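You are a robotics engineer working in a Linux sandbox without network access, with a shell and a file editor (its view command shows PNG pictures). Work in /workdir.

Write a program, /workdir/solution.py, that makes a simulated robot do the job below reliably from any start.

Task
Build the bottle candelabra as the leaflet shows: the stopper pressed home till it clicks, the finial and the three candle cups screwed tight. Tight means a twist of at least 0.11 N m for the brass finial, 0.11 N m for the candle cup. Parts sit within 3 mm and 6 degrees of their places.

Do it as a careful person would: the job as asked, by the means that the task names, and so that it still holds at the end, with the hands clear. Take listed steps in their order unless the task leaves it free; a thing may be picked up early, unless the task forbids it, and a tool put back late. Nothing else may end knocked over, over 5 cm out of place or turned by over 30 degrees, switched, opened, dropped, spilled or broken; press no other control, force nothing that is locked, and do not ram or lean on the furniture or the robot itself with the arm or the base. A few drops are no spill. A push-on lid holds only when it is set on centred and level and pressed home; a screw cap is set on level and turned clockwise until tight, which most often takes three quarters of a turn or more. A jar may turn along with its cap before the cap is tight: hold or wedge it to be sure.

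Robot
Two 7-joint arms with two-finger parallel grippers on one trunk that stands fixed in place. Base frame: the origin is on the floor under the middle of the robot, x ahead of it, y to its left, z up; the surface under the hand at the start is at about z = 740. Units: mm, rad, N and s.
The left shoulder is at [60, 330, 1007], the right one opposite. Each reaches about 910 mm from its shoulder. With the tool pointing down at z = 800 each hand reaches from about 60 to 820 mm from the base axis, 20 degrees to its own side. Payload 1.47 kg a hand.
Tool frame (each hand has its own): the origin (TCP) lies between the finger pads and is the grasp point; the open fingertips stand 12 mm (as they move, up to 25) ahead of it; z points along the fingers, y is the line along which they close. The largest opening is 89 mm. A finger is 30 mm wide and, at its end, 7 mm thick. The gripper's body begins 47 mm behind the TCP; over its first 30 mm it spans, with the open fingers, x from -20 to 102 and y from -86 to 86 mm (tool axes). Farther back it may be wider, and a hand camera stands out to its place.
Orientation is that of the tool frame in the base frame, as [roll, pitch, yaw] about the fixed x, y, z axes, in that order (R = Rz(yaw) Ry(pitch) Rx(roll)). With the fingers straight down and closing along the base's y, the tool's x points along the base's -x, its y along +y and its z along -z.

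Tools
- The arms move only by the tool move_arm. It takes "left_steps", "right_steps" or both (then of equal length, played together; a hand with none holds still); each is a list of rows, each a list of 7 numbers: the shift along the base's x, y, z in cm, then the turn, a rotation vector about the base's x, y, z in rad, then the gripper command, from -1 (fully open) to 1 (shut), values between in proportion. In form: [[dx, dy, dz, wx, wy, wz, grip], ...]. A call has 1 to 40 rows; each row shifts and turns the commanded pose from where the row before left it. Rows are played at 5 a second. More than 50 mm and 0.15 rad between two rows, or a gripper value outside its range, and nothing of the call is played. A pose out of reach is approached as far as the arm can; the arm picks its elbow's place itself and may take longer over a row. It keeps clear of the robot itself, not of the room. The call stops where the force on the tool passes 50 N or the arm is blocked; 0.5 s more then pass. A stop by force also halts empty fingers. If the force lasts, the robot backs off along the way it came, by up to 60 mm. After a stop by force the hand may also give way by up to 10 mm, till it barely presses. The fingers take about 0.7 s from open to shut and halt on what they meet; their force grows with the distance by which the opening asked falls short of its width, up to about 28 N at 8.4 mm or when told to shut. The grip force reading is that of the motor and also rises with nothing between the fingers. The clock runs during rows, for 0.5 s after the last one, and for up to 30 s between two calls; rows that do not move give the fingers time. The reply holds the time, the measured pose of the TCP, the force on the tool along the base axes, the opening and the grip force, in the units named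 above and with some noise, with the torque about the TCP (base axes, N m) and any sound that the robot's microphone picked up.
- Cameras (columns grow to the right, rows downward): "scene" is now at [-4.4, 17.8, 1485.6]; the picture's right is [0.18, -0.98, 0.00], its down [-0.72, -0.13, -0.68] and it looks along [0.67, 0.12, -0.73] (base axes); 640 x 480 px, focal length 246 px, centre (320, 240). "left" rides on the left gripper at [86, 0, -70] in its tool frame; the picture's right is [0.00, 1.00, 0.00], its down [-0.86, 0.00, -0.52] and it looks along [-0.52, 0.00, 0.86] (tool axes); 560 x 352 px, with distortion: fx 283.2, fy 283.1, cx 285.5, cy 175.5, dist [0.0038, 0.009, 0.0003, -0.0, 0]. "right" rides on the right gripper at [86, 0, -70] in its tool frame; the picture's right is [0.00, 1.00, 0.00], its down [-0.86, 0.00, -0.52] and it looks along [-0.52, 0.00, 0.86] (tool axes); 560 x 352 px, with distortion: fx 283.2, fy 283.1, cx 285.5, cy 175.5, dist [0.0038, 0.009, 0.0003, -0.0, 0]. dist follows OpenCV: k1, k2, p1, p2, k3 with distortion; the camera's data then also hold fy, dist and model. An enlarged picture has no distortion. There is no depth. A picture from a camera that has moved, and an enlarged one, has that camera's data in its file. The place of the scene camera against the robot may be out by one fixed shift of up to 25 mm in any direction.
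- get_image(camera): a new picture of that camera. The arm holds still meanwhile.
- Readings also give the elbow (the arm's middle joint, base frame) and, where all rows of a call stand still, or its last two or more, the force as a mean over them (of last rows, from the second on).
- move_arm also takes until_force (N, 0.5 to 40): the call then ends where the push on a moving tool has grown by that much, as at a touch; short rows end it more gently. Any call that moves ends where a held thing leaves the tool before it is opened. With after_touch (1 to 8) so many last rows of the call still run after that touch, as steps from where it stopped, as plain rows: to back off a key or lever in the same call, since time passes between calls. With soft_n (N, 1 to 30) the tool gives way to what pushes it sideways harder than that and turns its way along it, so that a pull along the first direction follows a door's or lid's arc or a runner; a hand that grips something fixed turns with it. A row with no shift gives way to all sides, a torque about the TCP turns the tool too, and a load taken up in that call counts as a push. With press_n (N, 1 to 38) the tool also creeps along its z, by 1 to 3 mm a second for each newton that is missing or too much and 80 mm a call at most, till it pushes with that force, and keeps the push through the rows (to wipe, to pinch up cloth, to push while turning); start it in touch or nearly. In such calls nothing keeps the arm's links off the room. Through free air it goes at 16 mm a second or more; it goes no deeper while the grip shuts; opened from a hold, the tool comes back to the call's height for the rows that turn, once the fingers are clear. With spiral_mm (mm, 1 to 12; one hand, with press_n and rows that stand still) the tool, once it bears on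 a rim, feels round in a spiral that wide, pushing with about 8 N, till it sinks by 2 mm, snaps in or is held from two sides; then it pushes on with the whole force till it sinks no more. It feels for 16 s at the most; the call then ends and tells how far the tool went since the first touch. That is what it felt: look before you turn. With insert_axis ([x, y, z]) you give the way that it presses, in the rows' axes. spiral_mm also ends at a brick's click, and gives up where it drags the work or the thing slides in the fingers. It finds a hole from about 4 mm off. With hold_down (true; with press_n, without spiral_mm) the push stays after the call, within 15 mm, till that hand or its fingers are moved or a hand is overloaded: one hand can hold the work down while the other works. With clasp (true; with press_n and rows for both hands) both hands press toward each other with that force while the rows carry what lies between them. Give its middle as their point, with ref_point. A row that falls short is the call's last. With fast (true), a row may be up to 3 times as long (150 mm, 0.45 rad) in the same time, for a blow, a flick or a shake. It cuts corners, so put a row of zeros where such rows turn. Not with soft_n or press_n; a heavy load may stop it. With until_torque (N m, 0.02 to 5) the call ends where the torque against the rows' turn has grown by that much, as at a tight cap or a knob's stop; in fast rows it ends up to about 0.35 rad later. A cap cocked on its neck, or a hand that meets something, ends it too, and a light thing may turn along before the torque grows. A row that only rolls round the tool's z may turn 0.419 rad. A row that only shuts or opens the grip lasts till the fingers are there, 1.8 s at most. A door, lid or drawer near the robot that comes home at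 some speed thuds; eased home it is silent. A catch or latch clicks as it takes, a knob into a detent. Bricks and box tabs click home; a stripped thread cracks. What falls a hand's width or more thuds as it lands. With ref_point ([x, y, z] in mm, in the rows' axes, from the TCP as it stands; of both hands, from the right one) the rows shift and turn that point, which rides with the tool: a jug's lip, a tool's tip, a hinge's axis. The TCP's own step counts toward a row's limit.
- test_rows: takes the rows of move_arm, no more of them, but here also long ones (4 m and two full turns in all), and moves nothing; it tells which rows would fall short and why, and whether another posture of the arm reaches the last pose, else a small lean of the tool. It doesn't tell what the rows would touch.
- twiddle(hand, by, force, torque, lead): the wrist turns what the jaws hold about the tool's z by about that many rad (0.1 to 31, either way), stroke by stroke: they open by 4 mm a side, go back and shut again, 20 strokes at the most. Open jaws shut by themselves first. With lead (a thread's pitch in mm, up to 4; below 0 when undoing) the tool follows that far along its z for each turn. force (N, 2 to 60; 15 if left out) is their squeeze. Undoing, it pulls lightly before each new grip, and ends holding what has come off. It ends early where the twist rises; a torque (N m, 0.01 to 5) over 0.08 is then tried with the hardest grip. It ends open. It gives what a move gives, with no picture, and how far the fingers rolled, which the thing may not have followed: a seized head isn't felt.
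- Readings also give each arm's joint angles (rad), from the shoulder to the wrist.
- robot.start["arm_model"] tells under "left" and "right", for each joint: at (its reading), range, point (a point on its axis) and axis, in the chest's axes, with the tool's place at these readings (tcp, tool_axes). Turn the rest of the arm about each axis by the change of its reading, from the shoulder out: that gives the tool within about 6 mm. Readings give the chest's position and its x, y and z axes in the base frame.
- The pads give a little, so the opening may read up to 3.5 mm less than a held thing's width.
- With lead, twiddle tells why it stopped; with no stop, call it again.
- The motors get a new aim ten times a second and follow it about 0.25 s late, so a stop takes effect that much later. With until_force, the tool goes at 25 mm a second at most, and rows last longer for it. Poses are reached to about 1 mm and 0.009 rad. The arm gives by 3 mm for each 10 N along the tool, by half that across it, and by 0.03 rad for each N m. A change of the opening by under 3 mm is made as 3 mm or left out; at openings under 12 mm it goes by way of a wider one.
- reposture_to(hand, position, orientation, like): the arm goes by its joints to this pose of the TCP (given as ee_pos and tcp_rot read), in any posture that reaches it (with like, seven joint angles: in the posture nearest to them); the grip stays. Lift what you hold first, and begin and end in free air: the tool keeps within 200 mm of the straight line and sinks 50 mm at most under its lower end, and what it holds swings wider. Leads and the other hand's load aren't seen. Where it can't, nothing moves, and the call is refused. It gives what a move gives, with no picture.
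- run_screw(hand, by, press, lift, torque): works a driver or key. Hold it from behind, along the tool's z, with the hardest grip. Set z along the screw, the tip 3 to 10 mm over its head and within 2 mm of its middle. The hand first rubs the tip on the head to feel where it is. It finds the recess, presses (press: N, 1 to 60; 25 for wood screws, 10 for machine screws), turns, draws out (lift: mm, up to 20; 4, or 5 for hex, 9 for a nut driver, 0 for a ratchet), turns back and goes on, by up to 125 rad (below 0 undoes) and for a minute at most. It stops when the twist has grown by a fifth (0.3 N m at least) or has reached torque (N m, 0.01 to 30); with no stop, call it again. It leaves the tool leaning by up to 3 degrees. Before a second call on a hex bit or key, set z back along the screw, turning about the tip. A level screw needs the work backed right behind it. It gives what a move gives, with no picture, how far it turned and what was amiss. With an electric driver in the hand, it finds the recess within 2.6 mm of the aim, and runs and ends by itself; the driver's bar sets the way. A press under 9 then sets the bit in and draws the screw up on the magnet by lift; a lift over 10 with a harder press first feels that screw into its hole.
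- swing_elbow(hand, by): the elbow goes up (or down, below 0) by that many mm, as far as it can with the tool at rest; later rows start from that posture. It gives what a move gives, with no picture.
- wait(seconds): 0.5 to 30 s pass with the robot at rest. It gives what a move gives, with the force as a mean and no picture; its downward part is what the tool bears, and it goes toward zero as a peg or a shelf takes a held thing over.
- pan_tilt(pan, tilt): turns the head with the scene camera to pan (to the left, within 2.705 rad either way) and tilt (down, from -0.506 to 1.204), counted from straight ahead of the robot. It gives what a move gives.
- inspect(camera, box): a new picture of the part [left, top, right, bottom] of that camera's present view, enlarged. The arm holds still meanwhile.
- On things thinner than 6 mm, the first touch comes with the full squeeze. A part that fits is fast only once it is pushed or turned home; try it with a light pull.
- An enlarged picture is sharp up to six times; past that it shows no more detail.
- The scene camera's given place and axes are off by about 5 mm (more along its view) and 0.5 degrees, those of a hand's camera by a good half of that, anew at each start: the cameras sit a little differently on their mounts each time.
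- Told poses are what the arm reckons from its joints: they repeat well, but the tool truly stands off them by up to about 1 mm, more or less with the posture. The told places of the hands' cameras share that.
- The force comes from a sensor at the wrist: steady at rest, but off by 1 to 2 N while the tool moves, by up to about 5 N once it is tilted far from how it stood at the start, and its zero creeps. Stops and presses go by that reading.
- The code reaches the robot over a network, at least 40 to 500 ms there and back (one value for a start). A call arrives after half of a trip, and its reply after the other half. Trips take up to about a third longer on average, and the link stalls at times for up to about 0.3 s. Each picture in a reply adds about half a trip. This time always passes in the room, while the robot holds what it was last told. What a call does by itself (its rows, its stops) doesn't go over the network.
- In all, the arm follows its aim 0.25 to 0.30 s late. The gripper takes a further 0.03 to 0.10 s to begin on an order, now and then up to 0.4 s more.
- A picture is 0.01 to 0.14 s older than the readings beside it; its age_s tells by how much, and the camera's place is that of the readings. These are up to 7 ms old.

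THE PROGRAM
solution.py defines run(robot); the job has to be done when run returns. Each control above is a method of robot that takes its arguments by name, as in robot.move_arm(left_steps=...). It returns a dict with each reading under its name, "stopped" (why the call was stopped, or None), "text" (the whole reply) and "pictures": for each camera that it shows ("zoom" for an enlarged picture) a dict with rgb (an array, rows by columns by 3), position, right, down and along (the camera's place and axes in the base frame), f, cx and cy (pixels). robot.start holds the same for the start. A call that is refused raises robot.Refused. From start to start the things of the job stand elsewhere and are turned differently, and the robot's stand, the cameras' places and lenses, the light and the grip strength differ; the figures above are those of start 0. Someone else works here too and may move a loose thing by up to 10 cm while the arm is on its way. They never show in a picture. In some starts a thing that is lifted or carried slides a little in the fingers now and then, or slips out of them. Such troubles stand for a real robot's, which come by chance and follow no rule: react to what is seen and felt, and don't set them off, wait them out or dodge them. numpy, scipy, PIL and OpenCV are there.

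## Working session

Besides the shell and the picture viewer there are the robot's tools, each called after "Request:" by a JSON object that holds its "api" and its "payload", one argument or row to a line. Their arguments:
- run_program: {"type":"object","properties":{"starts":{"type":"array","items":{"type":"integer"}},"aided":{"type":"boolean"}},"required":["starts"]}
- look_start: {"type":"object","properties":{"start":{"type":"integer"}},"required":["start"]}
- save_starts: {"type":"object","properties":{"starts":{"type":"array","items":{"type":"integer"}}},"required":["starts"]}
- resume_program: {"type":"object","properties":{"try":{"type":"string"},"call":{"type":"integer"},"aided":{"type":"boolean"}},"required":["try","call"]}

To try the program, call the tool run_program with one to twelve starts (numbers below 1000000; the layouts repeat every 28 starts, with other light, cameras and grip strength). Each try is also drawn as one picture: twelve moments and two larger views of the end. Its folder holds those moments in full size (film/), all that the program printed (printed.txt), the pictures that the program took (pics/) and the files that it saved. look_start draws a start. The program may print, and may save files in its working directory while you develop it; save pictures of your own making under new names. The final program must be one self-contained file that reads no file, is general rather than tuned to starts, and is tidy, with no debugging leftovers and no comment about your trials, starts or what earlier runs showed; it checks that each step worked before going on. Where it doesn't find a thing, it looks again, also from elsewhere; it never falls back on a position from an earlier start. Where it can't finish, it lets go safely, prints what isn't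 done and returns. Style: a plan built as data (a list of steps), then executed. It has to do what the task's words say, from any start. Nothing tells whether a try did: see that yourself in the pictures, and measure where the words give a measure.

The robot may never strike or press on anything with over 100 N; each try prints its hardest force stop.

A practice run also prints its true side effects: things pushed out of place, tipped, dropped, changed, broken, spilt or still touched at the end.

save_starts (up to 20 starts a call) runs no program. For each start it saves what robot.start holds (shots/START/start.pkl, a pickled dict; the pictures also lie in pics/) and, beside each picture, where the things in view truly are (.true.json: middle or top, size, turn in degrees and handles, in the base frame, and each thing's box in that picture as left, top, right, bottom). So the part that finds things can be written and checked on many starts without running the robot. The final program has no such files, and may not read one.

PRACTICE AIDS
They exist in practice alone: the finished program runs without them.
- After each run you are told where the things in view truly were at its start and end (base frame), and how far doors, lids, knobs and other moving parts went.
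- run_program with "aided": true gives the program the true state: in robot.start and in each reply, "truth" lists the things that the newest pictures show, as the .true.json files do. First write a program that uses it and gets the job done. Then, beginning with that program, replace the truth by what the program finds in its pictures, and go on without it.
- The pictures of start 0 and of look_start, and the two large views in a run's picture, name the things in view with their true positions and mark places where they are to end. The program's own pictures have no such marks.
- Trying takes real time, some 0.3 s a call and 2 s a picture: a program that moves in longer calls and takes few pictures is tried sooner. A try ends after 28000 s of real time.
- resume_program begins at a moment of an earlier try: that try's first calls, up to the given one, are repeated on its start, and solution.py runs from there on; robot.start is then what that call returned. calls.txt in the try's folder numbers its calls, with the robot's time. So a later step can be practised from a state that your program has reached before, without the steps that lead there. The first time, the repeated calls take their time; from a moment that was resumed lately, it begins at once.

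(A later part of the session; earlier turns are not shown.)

```bash
cd /workdir && ls && wc -l src/* && cat src/00_head* src/30_hands*
```

```text
dev
pics
runs
shots
show_truth.py
solution.py
src
start0
   36 src/00_head.py
   90 src/10_shapes.py
   35 src/11_parts.py
  211 src/20_vision.py
   59 src/22_search.py
  218 src/30_hands.py
   60 src/40_kit.py
  193 src/50_bench.py
  269 src/60_job.py
   48 src/70_plan.py
 1219 total
"""Builds the bottle candelabra of the leaflet.

Every part is a turned body of known profile. It is found by laying that
profile's edges over a picture, first in a coarse search and then in a
least-squares fit. PLAN, at the end of the file, lists the steps.
Units are mm, degrees, N and N m unless a name says otherwise.
"""
from dataclasses import dataclass, field, replace

import cv2
import numpy as np
from scipy.spatial.transform import Rotation

UP = np.array([0.0, 0.0, 1.0])


def heading(azimuth):
    return np.stack([np.cos(np.radians(azimuth)), np.sin(np.radians(azimuth)), 0.0 * azimuth], -1)


def unit(v):
    return v / np.maximum(np.linalg.norm(v, axis=-1, keepdims=True), 1e-9)


def turn(axis, degrees):
    return Rotation.from_rotvec(np.radians(degrees) * unit(np.asarray(axis, float))).as_matrix()


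def level(v):
    return np.array([v[0], v[1], 0.0])


def wrap(degrees, period=360.0):
    return (degrees + period / 2) % period - period / 2




# ---------------------------------------------------------------- the hands

SHOULDERS = {"left": np.array([60.0, 330.0, 1007.0]), "right": np.array([60.0, -330.0, 1007.0])}
AZIMUTH_RANGES = {"left": (-180, 120), "right": (-120, 180)}
WRIST_BACK, WRIST_REACH = 247.0, 712.0
WIDE_OPEN, SHUT = 89.0, 0.0
ROW_SHIFT, ROW_TURN, CALL_ROWS = 40.0, 7.8, 40
CAMERA_PLACE = np.array([86.0, 0.0, -70.0])
CAMERA_AXES = unit(np.array([[0, 1, 0], [-0.856, 0, -0.517], [-0.517, 0, 0.856]]))
PICTURE_SIZE = np.array([560.0, 352.0])
FOCAL_LENGTH = 283.0
FINGERTIP_BOX = [90, 130, 480, 352]
HAND_BLOCKS = [((-20, -86, -77), (20, 86, -47)), ((20, -25, -100), (110, 25, -50)), ((-42, -42, -240), (42, 42, -85))]


class Mishap(Exception):
    """A step did not go as it should; it may be tried again."""


@dataclass(eq=False)
class Pose:
    """A tool pose with level jaws: the camera's side faces azimuth, and the fingers swing that way by tilt."""
    p: np.ndarray
    azimuth: float
    tilt: float

    @property
    def R(self):
        return turn(UP, self.azimuth) @ turn([0, -1, 0], self.tilt) @ np.diag([1.0, -1.0, -1.0])

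    def shifted(self, shift):
        return replace(self, p=self.p + shift)

    def no_lower_than(self, height):
        return self.shifted(max(height - self.p[2], 0) * UP)

    def swung_to(self, azimuth, about):
        return Pose(about + turn(UP, azimuth - self.azimuth) @ (self.p - about), azimuth, self.tilt)


def line(start, end, row_shift=ROW_SHIFT):
    """The poses, one for each row, that lead straight from start to end."""
    swing, tip = end.azimuth - start.azimuth, end.tilt - start.tilt
    count = int(np.ceil(max(np.linalg.norm(end.p - start.p) / row_shift, np.hypot(swing, tip) / ROW_TURN)))
    return [Pose(start.p + k * (end.p - start.p), start.azimuth + k * swing, start.tilt + k * tip)
            for k in np.arange(1, count + 1) / max(count, 1)]


def helix(start, azimuth, about, pitch=0.0):
    """The poses that swing start round the upright through about, as a screw of that pitch would."""
    count = int(np.ceil(abs(azimuth - start.azimuth) / ROW_TURN))
    return [start.swung_to(a, about).shifted(pitch * (a - start.azimuth) / 360 * UP)
            for a in np.linspace(start.azimuth, azimuth, count + 1)[1:]]


def hand_points(opening):
    """Points all over a hand, in the tool frame."""
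    fingers = [(block.low, block.high, 8) for block in finger_blocks(np.zeros(3), np.eye(3), opening)]
    points = []
    for low, high, spacing in fingers + [(*block, 22) for block in HAND_BLOCKS]:
        ticks = [np.linspace(a, b, int((b - a) / spacing) + 2) for a, b in zip(low, high)]
        grid = np.stack(np.meshgrid(*ticks), -1).reshape(-1, 3)
        points.append(grid[((grid == low) | (grid == high)).sum(1) >= 2])
    return np.concatenate(points)


class Hand:
    """One arm with its gripper and camera. held is the body that it carries, in the tool frame."""

    def __init__(self, robot, readings, side):
        self.robot, self.readings, self.side = robot, readings, side
        self.camera = CAMERA_PLACE, CAMERA_AXES
        self.opening, self.held = WIDE_OPEN, None
        self.aim = Pose(np.zeros(3), np.mean(AZIMUTH_RANGES[side]), 0.0)
        self.sync()

    def read(self, name):
        return np.array(self.readings[f"{self.side}_{name}"], float)

    @property
    def frame(self):
        return self.read("ee_pos"), Rotation.from_euler("xyz", self.read("tcp_rot")).as_matrix()

    @property
    def width(self):
        return float(self.read("width"))

    @property
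    def push(self):
        """The upward force on the tool."""
        return float(self.read("ft_force")[2])

    @property
    def load(self):
        return self.held.out_of(*self.frame)

    @property
    def heard(self):
        return " ".join(row for row in self.readings["text"].splitlines() if row.startswith("heard"))

    def twist(self, about):
        """The torque against a clockwise turn round the upright through about."""
        return float((self.read("torque") + np.cross(self.frame[0] - about, self.read("ft_force")) / 1000)[2])

    def bearing(self, point):
        return float(np.degrees(np.arctan2(*(point - SHOULDERS[self.side])[1::-1])))

    def reaches(self, pose):
        low, high = AZIMUTH_RANGES[self.side]
        wrist = pose.p - WRIST_BACK * pose.R[:, 2]
        return low <= pose.azimuth <= high and np.linalg.norm(wrist - SHOULDERS[self.side]) <= WRIST_REACH

    def sync(self):
        """Takes the measured pose as the one that further rows start from."""
        p, R = self.sent = self.frame
        azimuth = self.aim.azimuth + wrap(np.degrees(np.arctan2(R[0, 1], -R[1, 1])) - self.aim.azimuth)
        self.aim = Pose(p, azimuth, np.degrees(np.arctan2(R[2, 0], -R[2, 2])))

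    def row_for(self, item):
        """The row to a pose, or to an opening. Rows are played rounded, so each makes up for the last one's rest."""
        shift, twist = np.zeros(3), np.zeros(3)
        if isinstance(item, Pose):
            p, R = self.sent
            shift = np.round((item.p - p) / 10, 2)
            twist = np.round(Rotation.from_matrix(item.R @ R.T).as_rotvec(), 3)
            self.aim, self.sent = item, (p + 10 * shift, Rotation.from_rotvec(twist).as_matrix() @ R)
        else:
            self.opening = item
        return [float(x) for x in (*shift, *twist, 1 - 2 * self.opening / WIDE_OPEN)]

    def play(self, items, **guard):
        """Plays poses and openings in turn; tells whether the guard (until_force, until_torque) ended them."""
        for first in range(0, len(items), CALL_ROWS):
            rows = [self.row_for(item) for item in items[first:first + CALL_ROWS]]
            try:
                self.readings.update(self.robot.move_arm(**{f"{self.side}_steps": rows}, **guard))
            except self.robot.Refused as refusal:
                self.sync()
                raise Mishap(f"a move was refused: {refusal}") from refusal
            stopped, missed = self.readings["stopped"], np.linalg.norm(self.frame[0] - self.aim.p)
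            if stopped or (missed > 4 and np.linalg.norm(self.read("ft_force")) < 6):
                self.sync()
            if self.held and self.width < 3:
                self.held = None
                raise Mishap("the part slipped out of the fingers")
            if stopped and guard:
                return True
            if stopped or missed > 35:
                raise Mishap(f"the {self.side} hand did not get there: {stopped or 'out of reach'}")
        return False

    def move(self, pose, row_shift=ROW_SHIFT, **guard):
        return self.play(line(self.aim, pose, row_shift), **guard)

    def lift(self, height, row_shift=ROW_SHIFT, **guard):
        return self.move(self.aim.shifted(height * UP), row_shift, **guard)

    def settle(self, pose):
        """Moves till the measured pose is the one asked: the joints stick a little."""
        self.move(pose)
        for _ in range(3):
            self.sync()
            if np.linalg.norm(level(pose.p - self.aim.p)) < 0.3 and abs(pose.p[2] - self.aim.p[2]) < 0.7:
                return
            self.move(pose)
        self.sync()

    def descend(self, pose, row_shift, force):
        """Goes down to pose unless something bears against the tool; tells how far short it ended."""
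        while self.move(pose, row_shift, until_force=force):
            before = self.aim.p[2]
            if self.move(pose, row_shift / 2, until_force=force) and before - self.aim.p[2] < 1.5:
                break
        return self.frame[0][2] - pose.p[2]

    def open(self, opening):
        self.held = None
        self.play([opening])

    def view(self, box, with_fingers=True):
        self.readings.update(self.robot.inspect(camera=self.side, box=[float(x) for x in box]))
        p, R = self.frame
        screens = finger_blocks(p, R, self.width) if with_fingers else ()
        return View(self.readings["pictures"]["zoom"], p + R @ self.camera[0], self.camera[1] @ R.T, screens)

    def look_at(self, body, margin):
        """An enlarged view that holds the body and so much round it."""
        p, R = self.frame
        hoops = body.shape.hoops
        local = ((body.p + hoops[:, :3] @ body.R.T - p) @ R - self.camera[0]) @ self.camera[1].T
        scale = FOCAL_LENGTH / np.maximum(local[:, 2:], 20)
        pixels, radii = PICTURE_SIZE / 2 + scale * local[:, :2], scale * (hoops[:, 6:] + margin)
        low, high = np.clip([(pixels - radii).min(0), (pixels + radii).max(0)], 0, PICTURE_SIZE)
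        half = PICTURE_SIZE / 2 * np.clip(((high - low + 16) / PICTURE_SIZE).max(), 1 / 6, 1)
        centre = np.clip((low + high) / 2, half, PICTURE_SIZE - half)
        return self.view([*(centre - half), *(centre + half)])

    def calibrate(self):
        """Finds how the camera truly sits on the hand, from where it sees the open fingertips."""
        self.open(WIDE_OPEN)
        view = self.view(FINGERTIP_BOX, with_fingers=False)
        tips = best_fit(view, Body(fingertips(self.width), *self.frame), (3, 3, 0.3, 0.3), start=5)
        if tips.match < 0.8:
            raise Mishap(f"the {self.side} camera does not see its fingertips")
        self.camera = (view.eye - tips.p) @ tips.R, view.axes @ tips.R

    def discs(self, pose, opening):
        """Like Body.discs, for the hand and its load at that pose."""
        points = pose.p + hand_points(opening) @ pose.R.T
        discs = np.c_[points[:, :2], np.zeros(len(points)), points[:, 2], points[:, 2]]
        return np.r_[discs, self.held.out_of(pose.p, pose.R).discs()] if self.held else discs

    def pose_with_load_at(self, point, azimuth):
        """The pose at which the load stands upright with the middle of its bottom at point."""
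        pose = Pose(point, azimuth, np.degrees(np.arctan2(self.held.axis[0], -self.held.axis[2])))
        return pose.shifted(-pose.R @ self.held.p)
```

```bash
cd /workdir && cat src/40_kit* src/50_bench*
```

```text
# ---------------------------------------------------------------- the kit

@dataclass(eq=False)
class Kind:
    """How a part looks and how it is handled."""
    name: str
    colour: tuple           # least and most hue, saturation and value
    side: str               # the hand that fits it
    width: float            # between the pads
    grip: float             # height of the fingertips over its bottom
    leans: tuple            # the leans in which it may lie after a fall
    swing: float = -37.0    # the hand's azimuth, counted from the shoulder's bearing
    tilt: float = 0.0
    before: float = 0.0     # how far before its axis it is gripped
    raised: float = 0.0     # how high its holder keeps it over the board
    sunk: float = 0.0       # how much of it the holder hides


@dataclass(eq=False)
class Place:
    """Where a part belongs, in the frame of the part that takes it."""
    shape: Shape
    on: str
    seat: float             # the height of its bottom in the end
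    play: float = 0.0       # how much higher it rests before it is pressed or screwed home
    thread: bool = False
    aside: tuple = (0.0, 0.0)


IRON = (-180, 0, 0), (180, 0.6, 0.42)
BRASS = (26, 0.62, 0.15), (62, 1, 1)
RED = (-15, 0.5, 0.1), (14, 1, 1)
TIN = (-180, 0, 0.3), (180, 0.7, 1)
GAUDY = (-180, 0.3, 0), (180, 1, 1)
KINDS = {
    FOOT: Kind("foot", IRON, "left", 150, 0, ()),
    BOTTLE: Kind("bottle", GAUDY, "left", 26.9, 132, (90,)),
    STOPPER: Kind("stopper", BRASS, "left", 29.6, 24.5, (70, 90, 119), raised=2.4, sunk=21),
    BRACKET: Kind("bracket", IRON, "left", 6.7, -1.5, (180,), before=34, raised=8.4),
    FINIAL: Kind("finial", BRASS, "left", 21.5, 4.0, (90,)),
    PAN: Kind("pan", TIN, "right", 47.2, 2.7, (180,), swing=0, tilt=42),
    CUP: Kind("cup", BRASS, "right", 25.5, 14.4, (88, 180), swing=35, tilt=42),
    CANDLE: Kind("candle", RED, "right", 18.7, 35, (90,), swing=0, tilt=42, sunk=15),
}
ARMS = 1, 2, 3
PLACES = {
    "bottle": Place(BOTTLE, "foot", 10.4),
    "stopper": Place(STOPPER, "bottle", 128, play=1.5),
    "bracket": Place(BRACKET, "stopper", 33.8),
    "finial": Place(FINIAL, "stopper", 49.8, play=6, thread=True),
    **{f"stud {n}": Place(STUD, "bracket", 0, aside=ARM * heading(120 * (n - 1))[:2]) for n in ARMS},
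    **{f"pan {n}": Place(PAN, f"stud {n}", 28) for n in ARMS},
    **{f"cup {n}": Place(CUP, f"stud {n}", 30.2, play=6.5, thread=True) for n in ARMS},
    **{f"candle {n}": Place(CANDLE, f"cup {n}", 13.6) for n in ARMS},
}
BOARD_TOP = 748.6
FLANGE_TOP = 33.8
PITCH = 1.0


# ---------------------------------------------------------------- the bench: what is where, and moving about in it

RESTS = {"left": Pose(np.array([420.0, 440.0, 1040.0]), 0, 42), "right": Pose(np.array([420.0, -340.0, 1040.0]), 0, 42)}
LOOKOUTS = [
    {"left": Pose(np.array([485.0, 230.0, 1030.0]), 0, 42), "right": Pose(np.array([485.0, -130.0, 1030.0]), 0, 42)},
    {"left": Pose(np.array([620.0, 360.0, 1030.0]), -25, 50), "right": Pose(np.array([620.0, -240.0, 1030.0]), 25, 50)},
    {"left": Pose(np.array([380.0, 260.0, 1000.0]), 0, 42), "right": Pose(np.array([380.0, -160.0, 1000.0]), 0, 42)},
]
LOOKOUT_BOXES = [0, 0, 340, 214], [220, 0, 560, 214]
LIKELY, SURE = 0.5, 0.72
LOOSE_SLACK, FITTED_SLACK, HELD_SLACK = (5, 1, 1, 5), (3, 0.7, 1.5, 3), (2, 2, 3, 3)
FALLEN_SLACK = 5, 6, 8, 10
CLEARANCE, HOLDER_CLEARANCE = 10.0, 45.0
BELLY = 55.0


def way_out(azimuth):
    """From a hold on the bottle to a place clear of the bracket."""
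    return 35 * UP - 125 * heading(azimuth)


def resting_poses(shape, fallen):
    """The ways in which the shape may stand ready on the board, or lie on it after a fall."""
    kind, poses = KINDS[shape], []
    for lean in (0, *kind.leans) if fallen else (0,):
        yaws = range(0, 120, 6) if shape is BRACKET else range(0, 360, 15) if lean % 180 else [0]
        for yaw in yaws:
            body = Body(shape, np.zeros(3), turn(UP, yaw) @ turn([0, 1, 0], lean))
            poses.append(body.resting_on(BOARD_TOP + (0 if fallen else kind.raised)))
    return poses


def holder(part):
    """What may hide the lower end of a part that stands ready."""
    sunk = KINDS[part.shape].sunk
    return [Block(part.p, np.eye(3), (-20, -20, -5), (20, 20, sunk))] if sunk and part.lean < 10 else []


class Bench:
    """The two hands and what they know: the loose parts, and the candelabra as far as it is built."""

    def __init__(self, robot):
        readings = dict(robot.start)
        self.hands = {side: Hand(robot, readings, side) for side in SHOULDERS}
        self.loose, self.mistaken, self.built = [], [], []
        self.anchors, self.steadier = {}, None

    def other(self, hand):
        return next(other for other in self.hands.values() if other is not hand)

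    def body(self, name):
        """Where that part of the candelabra is, or is to be."""
        if name in self.anchors:
            return self.anchors[name]
        place = PLACES[name]
        base = self.body(place.on)
        return Body(place.shape, np.array([*place.aside, place.seat])).out_of(base.p, base.R)

    def anchor(self, name, seen):
        """Reckons the parts on top of this one from where it was seen."""
        height = self.body(name).p[2] if name in PLACES else BOARD_TOP
        yaw = wrap(seen.yaw, 120) if seen.shape is BRACKET else 0
        self.anchors[name] = Body(seen.shape, level(seen.middle) + height * UP, turn(UP, yaw))

    def bodies(self, but=None):
        """All that is known to be on the bench, except what stands where but does."""
        known = [self.body(name) for name in self.built] + self.loose
        return [body for body in known if not (but and body.shape is but.shape and distance(body, but) < 15)]

    def wanted(self, shape):
        """How many parts of that shape must still lie about."""
        return sum(place.shape is shape for name, place in PLACES.items() if name not in self.built)

    # -- seeing

    def locate(self, hand, guess, slack, reach=4.0, least=SURE, variants=()):
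        """The body as the hand's camera sees it within about reach of the guess or a variant; None if it isn't."""
        others = [body for body in self.bodies(but=guess) if distance(body, guess) < 170]
        if guess.shape is STUD:
            others = [body for body in others if body.shape is not BRACKET]
        if hand.held and hand.held.shape is not guess.shape:
            others.append(hand.load)
        if slack is LOOSE_SLACK:
            others += holder(guess)
        view = hand.look_at(guess, reach + 2)
        if variants:
            guess = max((guess, *variants), key=lambda body: fit(view, body, slack, others, reach).match)
        body = best_fit(view, guess, slack, others, reach)
        return body if body.match >= least else None

    def sightings(self, views, shape, fallen=False):
        """What looks like that shape in the views."""
        found, poses = [], resting_poses(shape, fallen)
        slack = FALLEN_SLACK if fallen else LOOSE_SLACK
        for view in views:
            centre = view.ground_point(BOARD_TOP)
            for guess in search(view, poses, KINDS[shape].colour, centre, 330, self.wanted(shape) + 2):
                body = best_fit(view, guess, slack, holder(guess), start=max(3.0, shape.radius / 15))
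                found.append(replace(body, match=body.match - 0.12 * fallen))
        return [body for body in found if body.match >= LIKELY and
                not any(body.shape is wrong.shape and distance(body, wrong) < 8 for wrong in self.mistaken)]

    def look_round(self, lookouts):
        for side, hand in self.hands.items():
            self.travel(hand, lookouts[side], WIDE_OPEN)
        return [hand.view(box) for hand in self.hands.values() for box in LOOKOUT_BOXES]

    def survey(self):
        """Finds the foot and the loose parts; while any is missing or doubtful, from further lookouts too."""
        found = []
        for lookouts in LOOKOUTS:
            views = self.look_round(lookouts)
            if not self.built:
                feet = apart(self.sightings(views, FOOT), 0)
                if not feet:
                    continue
                self.anchor("foot", feet[0])
                self.built.append("foot")
            for view in views:
                view.screens += [self.body(name) for name in self.built]
            for fallen in (False, True):
                for shape in self.doubtful(found):
                    found += self.sightings(views, shape, fallen)
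            self.loose = self.likeliest(found)
            if not self.doubtful(found, LIKELY):
                return
        if not self.built:
            raise Mishap("the foot is not to be seen")

    def likeliest(self, sightings):
        """Of the sightings, the best for each spot, and of each shape as many as are wanted."""
        best = apart(sightings, 20)
        return [body for shape in KINDS for body in [b for b in best if b.shape is shape][:self.wanted(shape)]]

    def doubtful(self, sightings, match=SURE):
        sure = [body.shape for body in self.likeliest(sightings) if body.match >= match]
        return [shape for shape in KINDS if sure.count(shape) < self.wanted(shape)]

    # -- moving

    def headroom(self, hand, pose, opening, clearance, but=None):
        """The least height at which the tool, otherwise posed like this, is so far clear of all that is known."""
        own = hand.discs(pose, opening)
        height = -np.inf
        for body in self.bodies(but):
            if np.linalg.norm(level(body.p - pose.p)) < 360:
                discs = body.discs()
                gaps = np.linalg.norm(own[:, None, :2] - discs[:, :2], axis=2) - own[:, None, 2] - discs[:, 2]
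                height = max(height, np.where(gaps < clearance, discs[:, 4] - own[:, None, 3], -np.inf).max())
        return pose.p[2] + height + clearance

    def travel(self, hand, goal, opening=None, but=None):
        """Goes up as far as needed, across and down to goal. The opening is taken once the hand is up."""
        start = hand.aim
        path = [start, *line(start, goal, 12)]
        widest = max(hand.opening, opening or 0) if not hand.held else hand.width
        needs = [max(self.headroom(hand, pose, widest, CLEARANCE, but),
                     pose.p[2] + BOARD_TOP + HOLDER_CLEARANCE - hand.discs(pose, widest)[:, 3].min()) for pose in path]
        height = min(start.p[2], goal.p[2])
        while (np.linspace(max(start.p[2], height), max(goal.p[2], height), len(path)) < needs).any():
            height += 2
        up, over = start.no_lower_than(height), goal.no_lower_than(height)
        rise, sink = line(start, up, 25), line(over, goal, 25)
        jaws = [] if opening in (None, hand.opening) else [opening]
        hand.play(rise + rise[-1:] + jaws + line(up, over) + [over] + sink + sink[-1:])

    def steady(self, hand):
        """Holds the bottle, coming in between two of the bracket's arms."""
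        if self.steadier is hand:
            return
        azimuth = self.body("bracket").yaw
        self.travel(hand, Pose(self.body("bottle").at(BELLY) + way_out(azimuth), azimuth, 75), WIDE_OPEN)
        bottle = self.locate(hand, self.body("bottle"), FITTED_SLACK, least=LIKELY)
        if not bottle:
            raise Mishap("the bottle is not to be seen in the foot")
        self.steadier = hand
        hold = Pose(bottle.at(BELLY) - 3 * heading(azimuth), azimuth, 75)
        hand.move(hold, 20)
        hand.settle(hold)
        hand.play([SHUT])
        if abs(hand.width - 2 * BOTTLE.radius) > 5:
            raise Mishap("the hand does not hold the bottle")

    def park(self, hand):
        """Takes the empty hand out of the other one's way."""
        if self.steadier is hand:
            hand.open(WIDE_OPEN)
            hand.move(hand.aim.shifted(way_out(hand.aim.azimuth)), 20)
            self.steadier = None
        if np.linalg.norm(hand.aim.p - RESTS[hand.side].p) > 10:
            self.travel(hand, RESTS[hand.side])
```

```bash
cd /workdir && cat src/60_job* src/70_plan*
```

```text
# ---------------------------------------------------------------- the job

STANDOFF, ASIDE, HOVER = 50.0, 32.0, 12.0
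PICK_ROOM, STROKE_ROOM = 24.0, 12.0
NUDGES = (0, 0), (0, 0), (1.2, 0), (-1.2, 0), (0, 1.2), (0, -1.2), (2.4, 0), (-2.4, 0)
MOST_PRESS = 38.0
TWIST_GUARD, TWIST_AIM, TWIST_LEAST = 0.12, 0.19, 0.15


def facing(part):
    """The azimuth that a grip on the part has to follow."""
    return part.yaw if part.shape is BRACKET else 0.0


def grasp(part, azimuth, tilt):
    """The pose at which the shut fingers hold the part. Tilted fingers reach down to it with one corner."""
    kind = KINDS[part.shape]
    pose = Pose(part.at(kind.grip) - kind.before * heading(azimuth), azimuth, tilt)
    return pose.shifted(-pose.R @ [-15 * np.clip(tilt / 30, -1, 1), 0, finger_reach(kind.width)])


class Job(Bench):
    """The steps of the plan. Each checks its own result and raises Mishap if that is wrong."""

    def __init__(self, robot):
        super().__init__(robot)
        self.setbacks, self.stale = 0, False

    def calibrate(self):
        for hand in self.hands.values():
            hand.calibrate()

    # -- picking up

    def free_grasp(self, hand, part):
        """A grasp on the upright part that is in reach and clear of the other things, or None."""
        kind = KINDS[part.shape]
        liked = hand.bearing(part.p) + min(kind.swing, 0) + (0, 30, -30)[self.setbacks % 3]
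        azimuths = part.yaw + np.arange(-300, 301, 120) if part.shape is BRACKET else liked + np.arange(-120, 121, 15)
        poses = [grasp(part, azimuth, kind.tilt) for azimuth in sorted(azimuths, key=lambda a: abs(a - liked))]
        poses = [pose for pose in poses if hand.reaches(pose) and hand.reaches(pose.shifted(STANDOFF * UP))]
        for clearance in (8, 3):
            for pose in poses:
                if self.headroom(hand, pose, kind.width + PICK_ROOM, clearance, but=part) <= pose.p[2]:
                    return pose
        return None

    def pick_up(self, hand, part, pose):
        kind = KINDS[part.shape]
        self.park(self.other(hand))
        self.travel(hand, pose.shifted(STANDOFF * UP), kind.width + PICK_ROOM)
        seen = self.locate(hand, part, LOOSE_SLACK)
        if not seen:
            self.mistaken.append(part)
            raise Mishap(f"the {kind.name} is not where it was seen")
        pose = grasp(seen, pose.azimuth + wrap(facing(seen) - facing(part)), pose.tilt)
        hand.settle(pose.shifted(STANDOFF * UP))
        if hand.descend(pose, 5, 6) > 3:
            raise Mishap(f"something is in the way to the {kind.name}")
        between = self.locate(hand, seen, LOOSE_SLACK, reach=2.5)
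        if not between or distance(between, seen) > 4:
            raise Mishap(f"the {kind.name} is no longer between the fingers")
        hand.play([SHUT])
        if abs(hand.width - kind.width) > 4:
            raise Mishap(f"the fingers missed the {kind.name}")
        hand.held = between.within(*hand.frame)
        self.loose.remove(part)
        self.mistaken.clear()

    def take(self, shape):
        """Picks up a part of that shape; gives the hand that holds it."""
        kind = KINDS[shape]
        hand = self.hands[kind.side]
        if self.stale:
            self.survey()
            self.stale = False
        parts = sorted((body for body in self.loose if body.shape is shape), key=lambda b: distance(b, self.body("foot")))
        for part in parts:
            pose = part.lean < 10 and self.free_grasp(hand, part)
            if pose:
                self.pick_up(hand, part, pose)
                return hand
        self.mistaken.clear()
        raise Mishap(f"no {kind.name} is to be had")

    # -- putting together

    def line_up(self, hand, name, attempt):
        """Sees the held part and its base from beside the base, then sets the one just over the other.

        Gives the pose at which the part would rest on its base; None if either wasn't seen.
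        """
        place = PLACES[name]
        base = self.body(place.on)

        def holding_at(point):
            azimuth = hand.bearing(base.p) + KINDS[place.shape].swing
            if place.shape is BRACKET:
                azimuth -= wrap(hand.load.yaw + azimuth - hand.aim.azimuth, 120)
            return hand.pose_with_load_at(point, azimuth)

        away = heading(holding_at(base.p).azimuth + 180 + (0, 25, -25)[attempt % 3])
        self.travel(hand, holding_at(base.at(base.shape.height + HOVER) + ASIDE * away))
        if place.thread:
            self.steady(self.other(hand))
        load = self.locate(hand, hand.load, HELD_SLACK)
        base = load and self.locate(hand, base, FITTED_SLACK, reach=5)
        if not base:
            return None
        hand.held = load.within(*hand.frame)
        if place.on in self.anchors:
            self.anchor(place.on, base)
        mouth = base.at(base.shape.height) + turn(UP, hand.aim.azimuth) @ [*NUDGES[attempt], 0]
        hand.move(holding_at(mouth + HOVER * UP), 20)
        hand.settle(holding_at(mouth + 3.5 * UP))
        return holding_at(mouth - (base.shape.height - place.seat - place.play) * UP)

    def thread_catches(self, hand, free_push):
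        """Bears lightly on the stud, gives the first stroke, and tries the hold with a light pull."""
        for _ in range(6):
            if hand.push - free_push > 1.2:
                break
            hand.lift(-1)
        about = hand.load.p
        hand.play(helix(hand.aim, self.sweep(hand, hand.aim, about)[0], about, PITCH))
        hand.lift(4, 2)
        caught = free_push - hand.push > 1.0
        if caught:
            hand.lift(-2.5)
        return caught

    def set_on(self, name):
        """Sets a part on its base; one with a thread is turned till that has caught."""
        place = PLACES[name]
        kind, hand = KINDS[place.shape], self.take(place.shape)
        for attempt in range(len(NUDGES)):
            pose = self.line_up(hand, name, attempt)
            free_push = hand.push
            if pose and hand.descend(pose, 1.5, 3.5) < 2.5 and (not place.thread or self.thread_catches(hand, free_push)):
                break
        else:
            raise Mishap(f"the {kind.name} does not go onto its place")
        left = hand.load
        hand.open(kind.width + (STROKE_ROOM if place.thread else PICK_ROOM))
        seen = self.locate(hand, left, HELD_SLACK, least=LIKELY)
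        if not seen or distance(seen, left) > 5 or seen.lean > 6:
            raise Mishap(f"the {kind.name} does not sit on its place")
        self.built.append(name)
        if place.shape is BRACKET:
            self.anchor(name, seen)

    def press_home(self, name):
        """Presses on the stopper's flange, with a fingertip on each side of its stud, till it clicks."""
        hand = self.hands[KINDS[STOPPER].side]
        straddle = 13.0
        stopper = self.body(name).shifted(PLACES[name].play * UP)
        azimuth = hand.bearing(stopper.p) + KINDS[STOPPER].swing
        self.travel(hand, Pose(stopper.at(FLANGE_TOP + 8 + finger_reach(straddle)), azimuth, 0), 50, but=stopper)
        stopper = self.locate(hand, stopper, FITTED_SLACK)
        if not stopper:
            raise Mishap("the stopper is not to be seen in the bottle")
        touch = Pose(stopper.at(FLANGE_TOP + finger_reach(straddle)), azimuth, 0)
        hand.play([straddle])
        hand.settle(touch.shifted(5 * UP))
        free_push, clicked = hand.push, False
        for _ in range(16):
            hand.lift(-3, 1.5)
            clicked = "snap" in hand.heard or "click" in hand.heard
            if clicked or hand.push - free_push > MOST_PRESS:
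                break
        hand.move(touch.shifted(8 * UP), 6)
        if not clicked:
            raise Mishap("the stopper did not click")

    def sweep(self, hand, pose, about):
        """The least and the most azimuth between which a hand so posed can swing round about."""
        middle = hand.bearing(about)
        span = 55 if pose.tilt > 10 else 180
        reached = [a for a in middle + np.arange(-span, span + 1, 5) if hand.reaches(pose.swung_to(a, about))]
        if len(reached) < 4:
            raise Mishap("the thread is out of reach")
        return reached[0], reached[-1]

    def stroke(self, hand, about, last, free_twist):
        """Turns clockwise to azimuth last, in small steps once that gets hard; gives the twist at its end."""
        twist = 0.0
        while hand.aim.azimuth > last + 1 and twist < TWIST_AIM:
            if twist < TWIST_GUARD * 0.7:
                hand.play(helix(hand.aim, last, about, PITCH), until_torque=TWIST_GUARD)
            else:
                hand.play(helix(hand.aim, max(last, hand.aim.azimuth - 3), about, PITCH))
            twist = hand.twist(about) - free_twist
        return twist

    def screw_tight(self, name):
        """Turns the part stroke by stroke while the other hand holds the bottle."""
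        place = PLACES[name]
        kind = KINDS[place.shape]
        hand, opening = self.hands[kind.side], kind.width + STROKE_ROOM
        part = self.body(name).shifted(place.play * UP)
        if np.linalg.norm(hand.aim.p - part.p) > 60:
            self.travel(hand, grasp(part, hand.bearing(part.p) + kind.swing, kind.tilt), opening + 10)
        self.steady(self.other(hand))
        part = self.locate(hand, part, HELD_SLACK, variants=[self.body(name)])
        if not part:
            raise Mishap(f"the {kind.name} is not to be seen on its stud")
        hand.settle(grasp(part, hand.aim.azimuth, kind.tilt))
        about, grip = part.at(kind.grip), grasp(part, hand.aim.azimuth, kind.tilt)
        last, first = self.sweep(hand, grip, about)
        free_twist, turned = hand.twist(about), 0.0
        while turned < 360 * (place.play / PITCH + 2):
            sunk = grip.swung_to(hand.aim.azimuth, about).shifted(-PITCH * turned / 360 * UP)
            hand.play([opening, *helix(sunk, first, about), SHUT])
            if abs(hand.width - kind.width) > 4:
                raise Mishap(f"the fingers missed the {kind.name}")
            twist = self.stroke(hand, about, last, free_twist)
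            turned += first - hand.aim.azimuth
            if twist >= TWIST_LEAST:
                hand.open(opening)
                twist, free_twist = twist + free_twist - hand.twist(about), hand.twist(about)
                if twist >= TWIST_LEAST:
                    hand.play(helix(hand.aim, hand.bearing(about) + min(kind.swing, 0), about))
                    return
        raise Mishap(f"the {kind.name} does not get tight")

    def look_over(self, hand):
        """Sees from above where the bracket stands and how it is turned."""
        bracket = self.body("bracket")
        azimuth = hand.bearing(bracket.p)
        self.travel(hand, Pose(bracket.at(165) - 70 * heading(azimuth), azimuth, 42), WIDE_OPEN)
        variants = [bracket.turned(turn(UP, yaw), bracket.p) for yaw in range(5, 120, 5)]
        bracket = self.locate(hand, bracket, FITTED_SLACK, least=LIKELY, variants=variants)
        if not bracket:
            raise Mishap("the bracket is not to be seen on the bottle")
        self.anchor("bracket", bracket)

    def square_bracket(self, side):
        """Turns the bottle till one arm of the bracket points away from the robot; that side's hand watches."""
        watcher = self.hands[side]
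        holder = self.other(watcher)
        for _ in range(4):
            self.look_over(watcher)
            yaw = self.body("bracket").yaw
            if abs(yaw) < 1.5:
                return
            self.steady(holder)
            holder.play(helix(holder.aim, holder.aim.azimuth - yaw, self.body("bottle").p))
            self.anchor("bracket", self.body("bracket").turned(turn(UP, -yaw), self.body("bracket").p))
        raise Mishap("the bracket does not turn with the bottle")

    def check(self):
        """A last look at the candles, then both hands go clear."""
        hand = self.hands["right"]
        self.look_over(hand)
        for n in ARMS:
            candle = self.locate(hand, self.body(f"candle {n}"), FITTED_SLACK, least=LIKELY)
            if not candle or candle.lean > 6:
                raise Mishap(f"candle {n} does not stand in its cup")
        self.recover()

    def recover(self):
        """Leaves both hands empty and clear, and has the loose parts sought anew."""
        self.stale = True
        for hand in sorted(self.hands.values(), key=lambda hand: hand is self.steadier):
            if hand.opening == SHUT and hand is not self.steadier:
                hand.open(min(hand.width + PICK_ROOM, WIDE_OPEN))
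            self.park(hand)


# ---------------------------------------------------------------- the plan

PLAN = [
    ("calibrate the hand cameras", Job.calibrate),
    ("find the foot and the parts", Job.survey),
    ("set the bottle into the foot", Job.set_on, "bottle"),
    ("set the stopper into the bottle", Job.set_on, "stopper"),
    ("press the stopper home", Job.press_home, "stopper"),
    ("set the bracket on the stopper", Job.set_on, "bracket"),
    ("start the finial on its thread", Job.set_on, "finial"),
    ("screw the finial tight", Job.screw_tight, "finial"),
    ("square the bracket for the pans", Job.square_bracket, "left"),
    *[(f"set pan {n} on its stud", Job.set_on, f"pan {n}") for n in ARMS],
    *[step for n in ARMS for step in ((f"start cup {n} on its thread", Job.set_on, f"cup {n}"),
                                      (f"screw cup {n} tight", Job.screw_tight, f"cup {n}"))],
    ("square the bracket for the candles", Job.square_bracket, "right"),
    *[(f"stand candle {n} in its cup", Job.set_on, f"candle {n}") for n in ARMS],
    ("check the candelabra and go clear", Job.check),
]
TRIES = 3


def carry_out(job, words, action, *arguments):
    """Tries one step of the plan till it is done; tells whether it is."""
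    for job.setbacks in range(TRIES):
        try:
            action(job, *arguments)
            return True
        except Mishap as mishap:
            print(f"Trying to {words}: {mishap}.")
        for _ in range(3):
            try:
                job.recover()
                break
            except Mishap as mishap:
                print(f"Going clear: {mishap}.")
    return False


def run(robot):
    job = Job(robot)
    for number, step in enumerate(PLAN):
        if not carry_out(job, *step):
            print("Not done:", "; ".join(words for words, *_ in PLAN[number:]) + ".")
            return
    print("The candelabra is built.")
```

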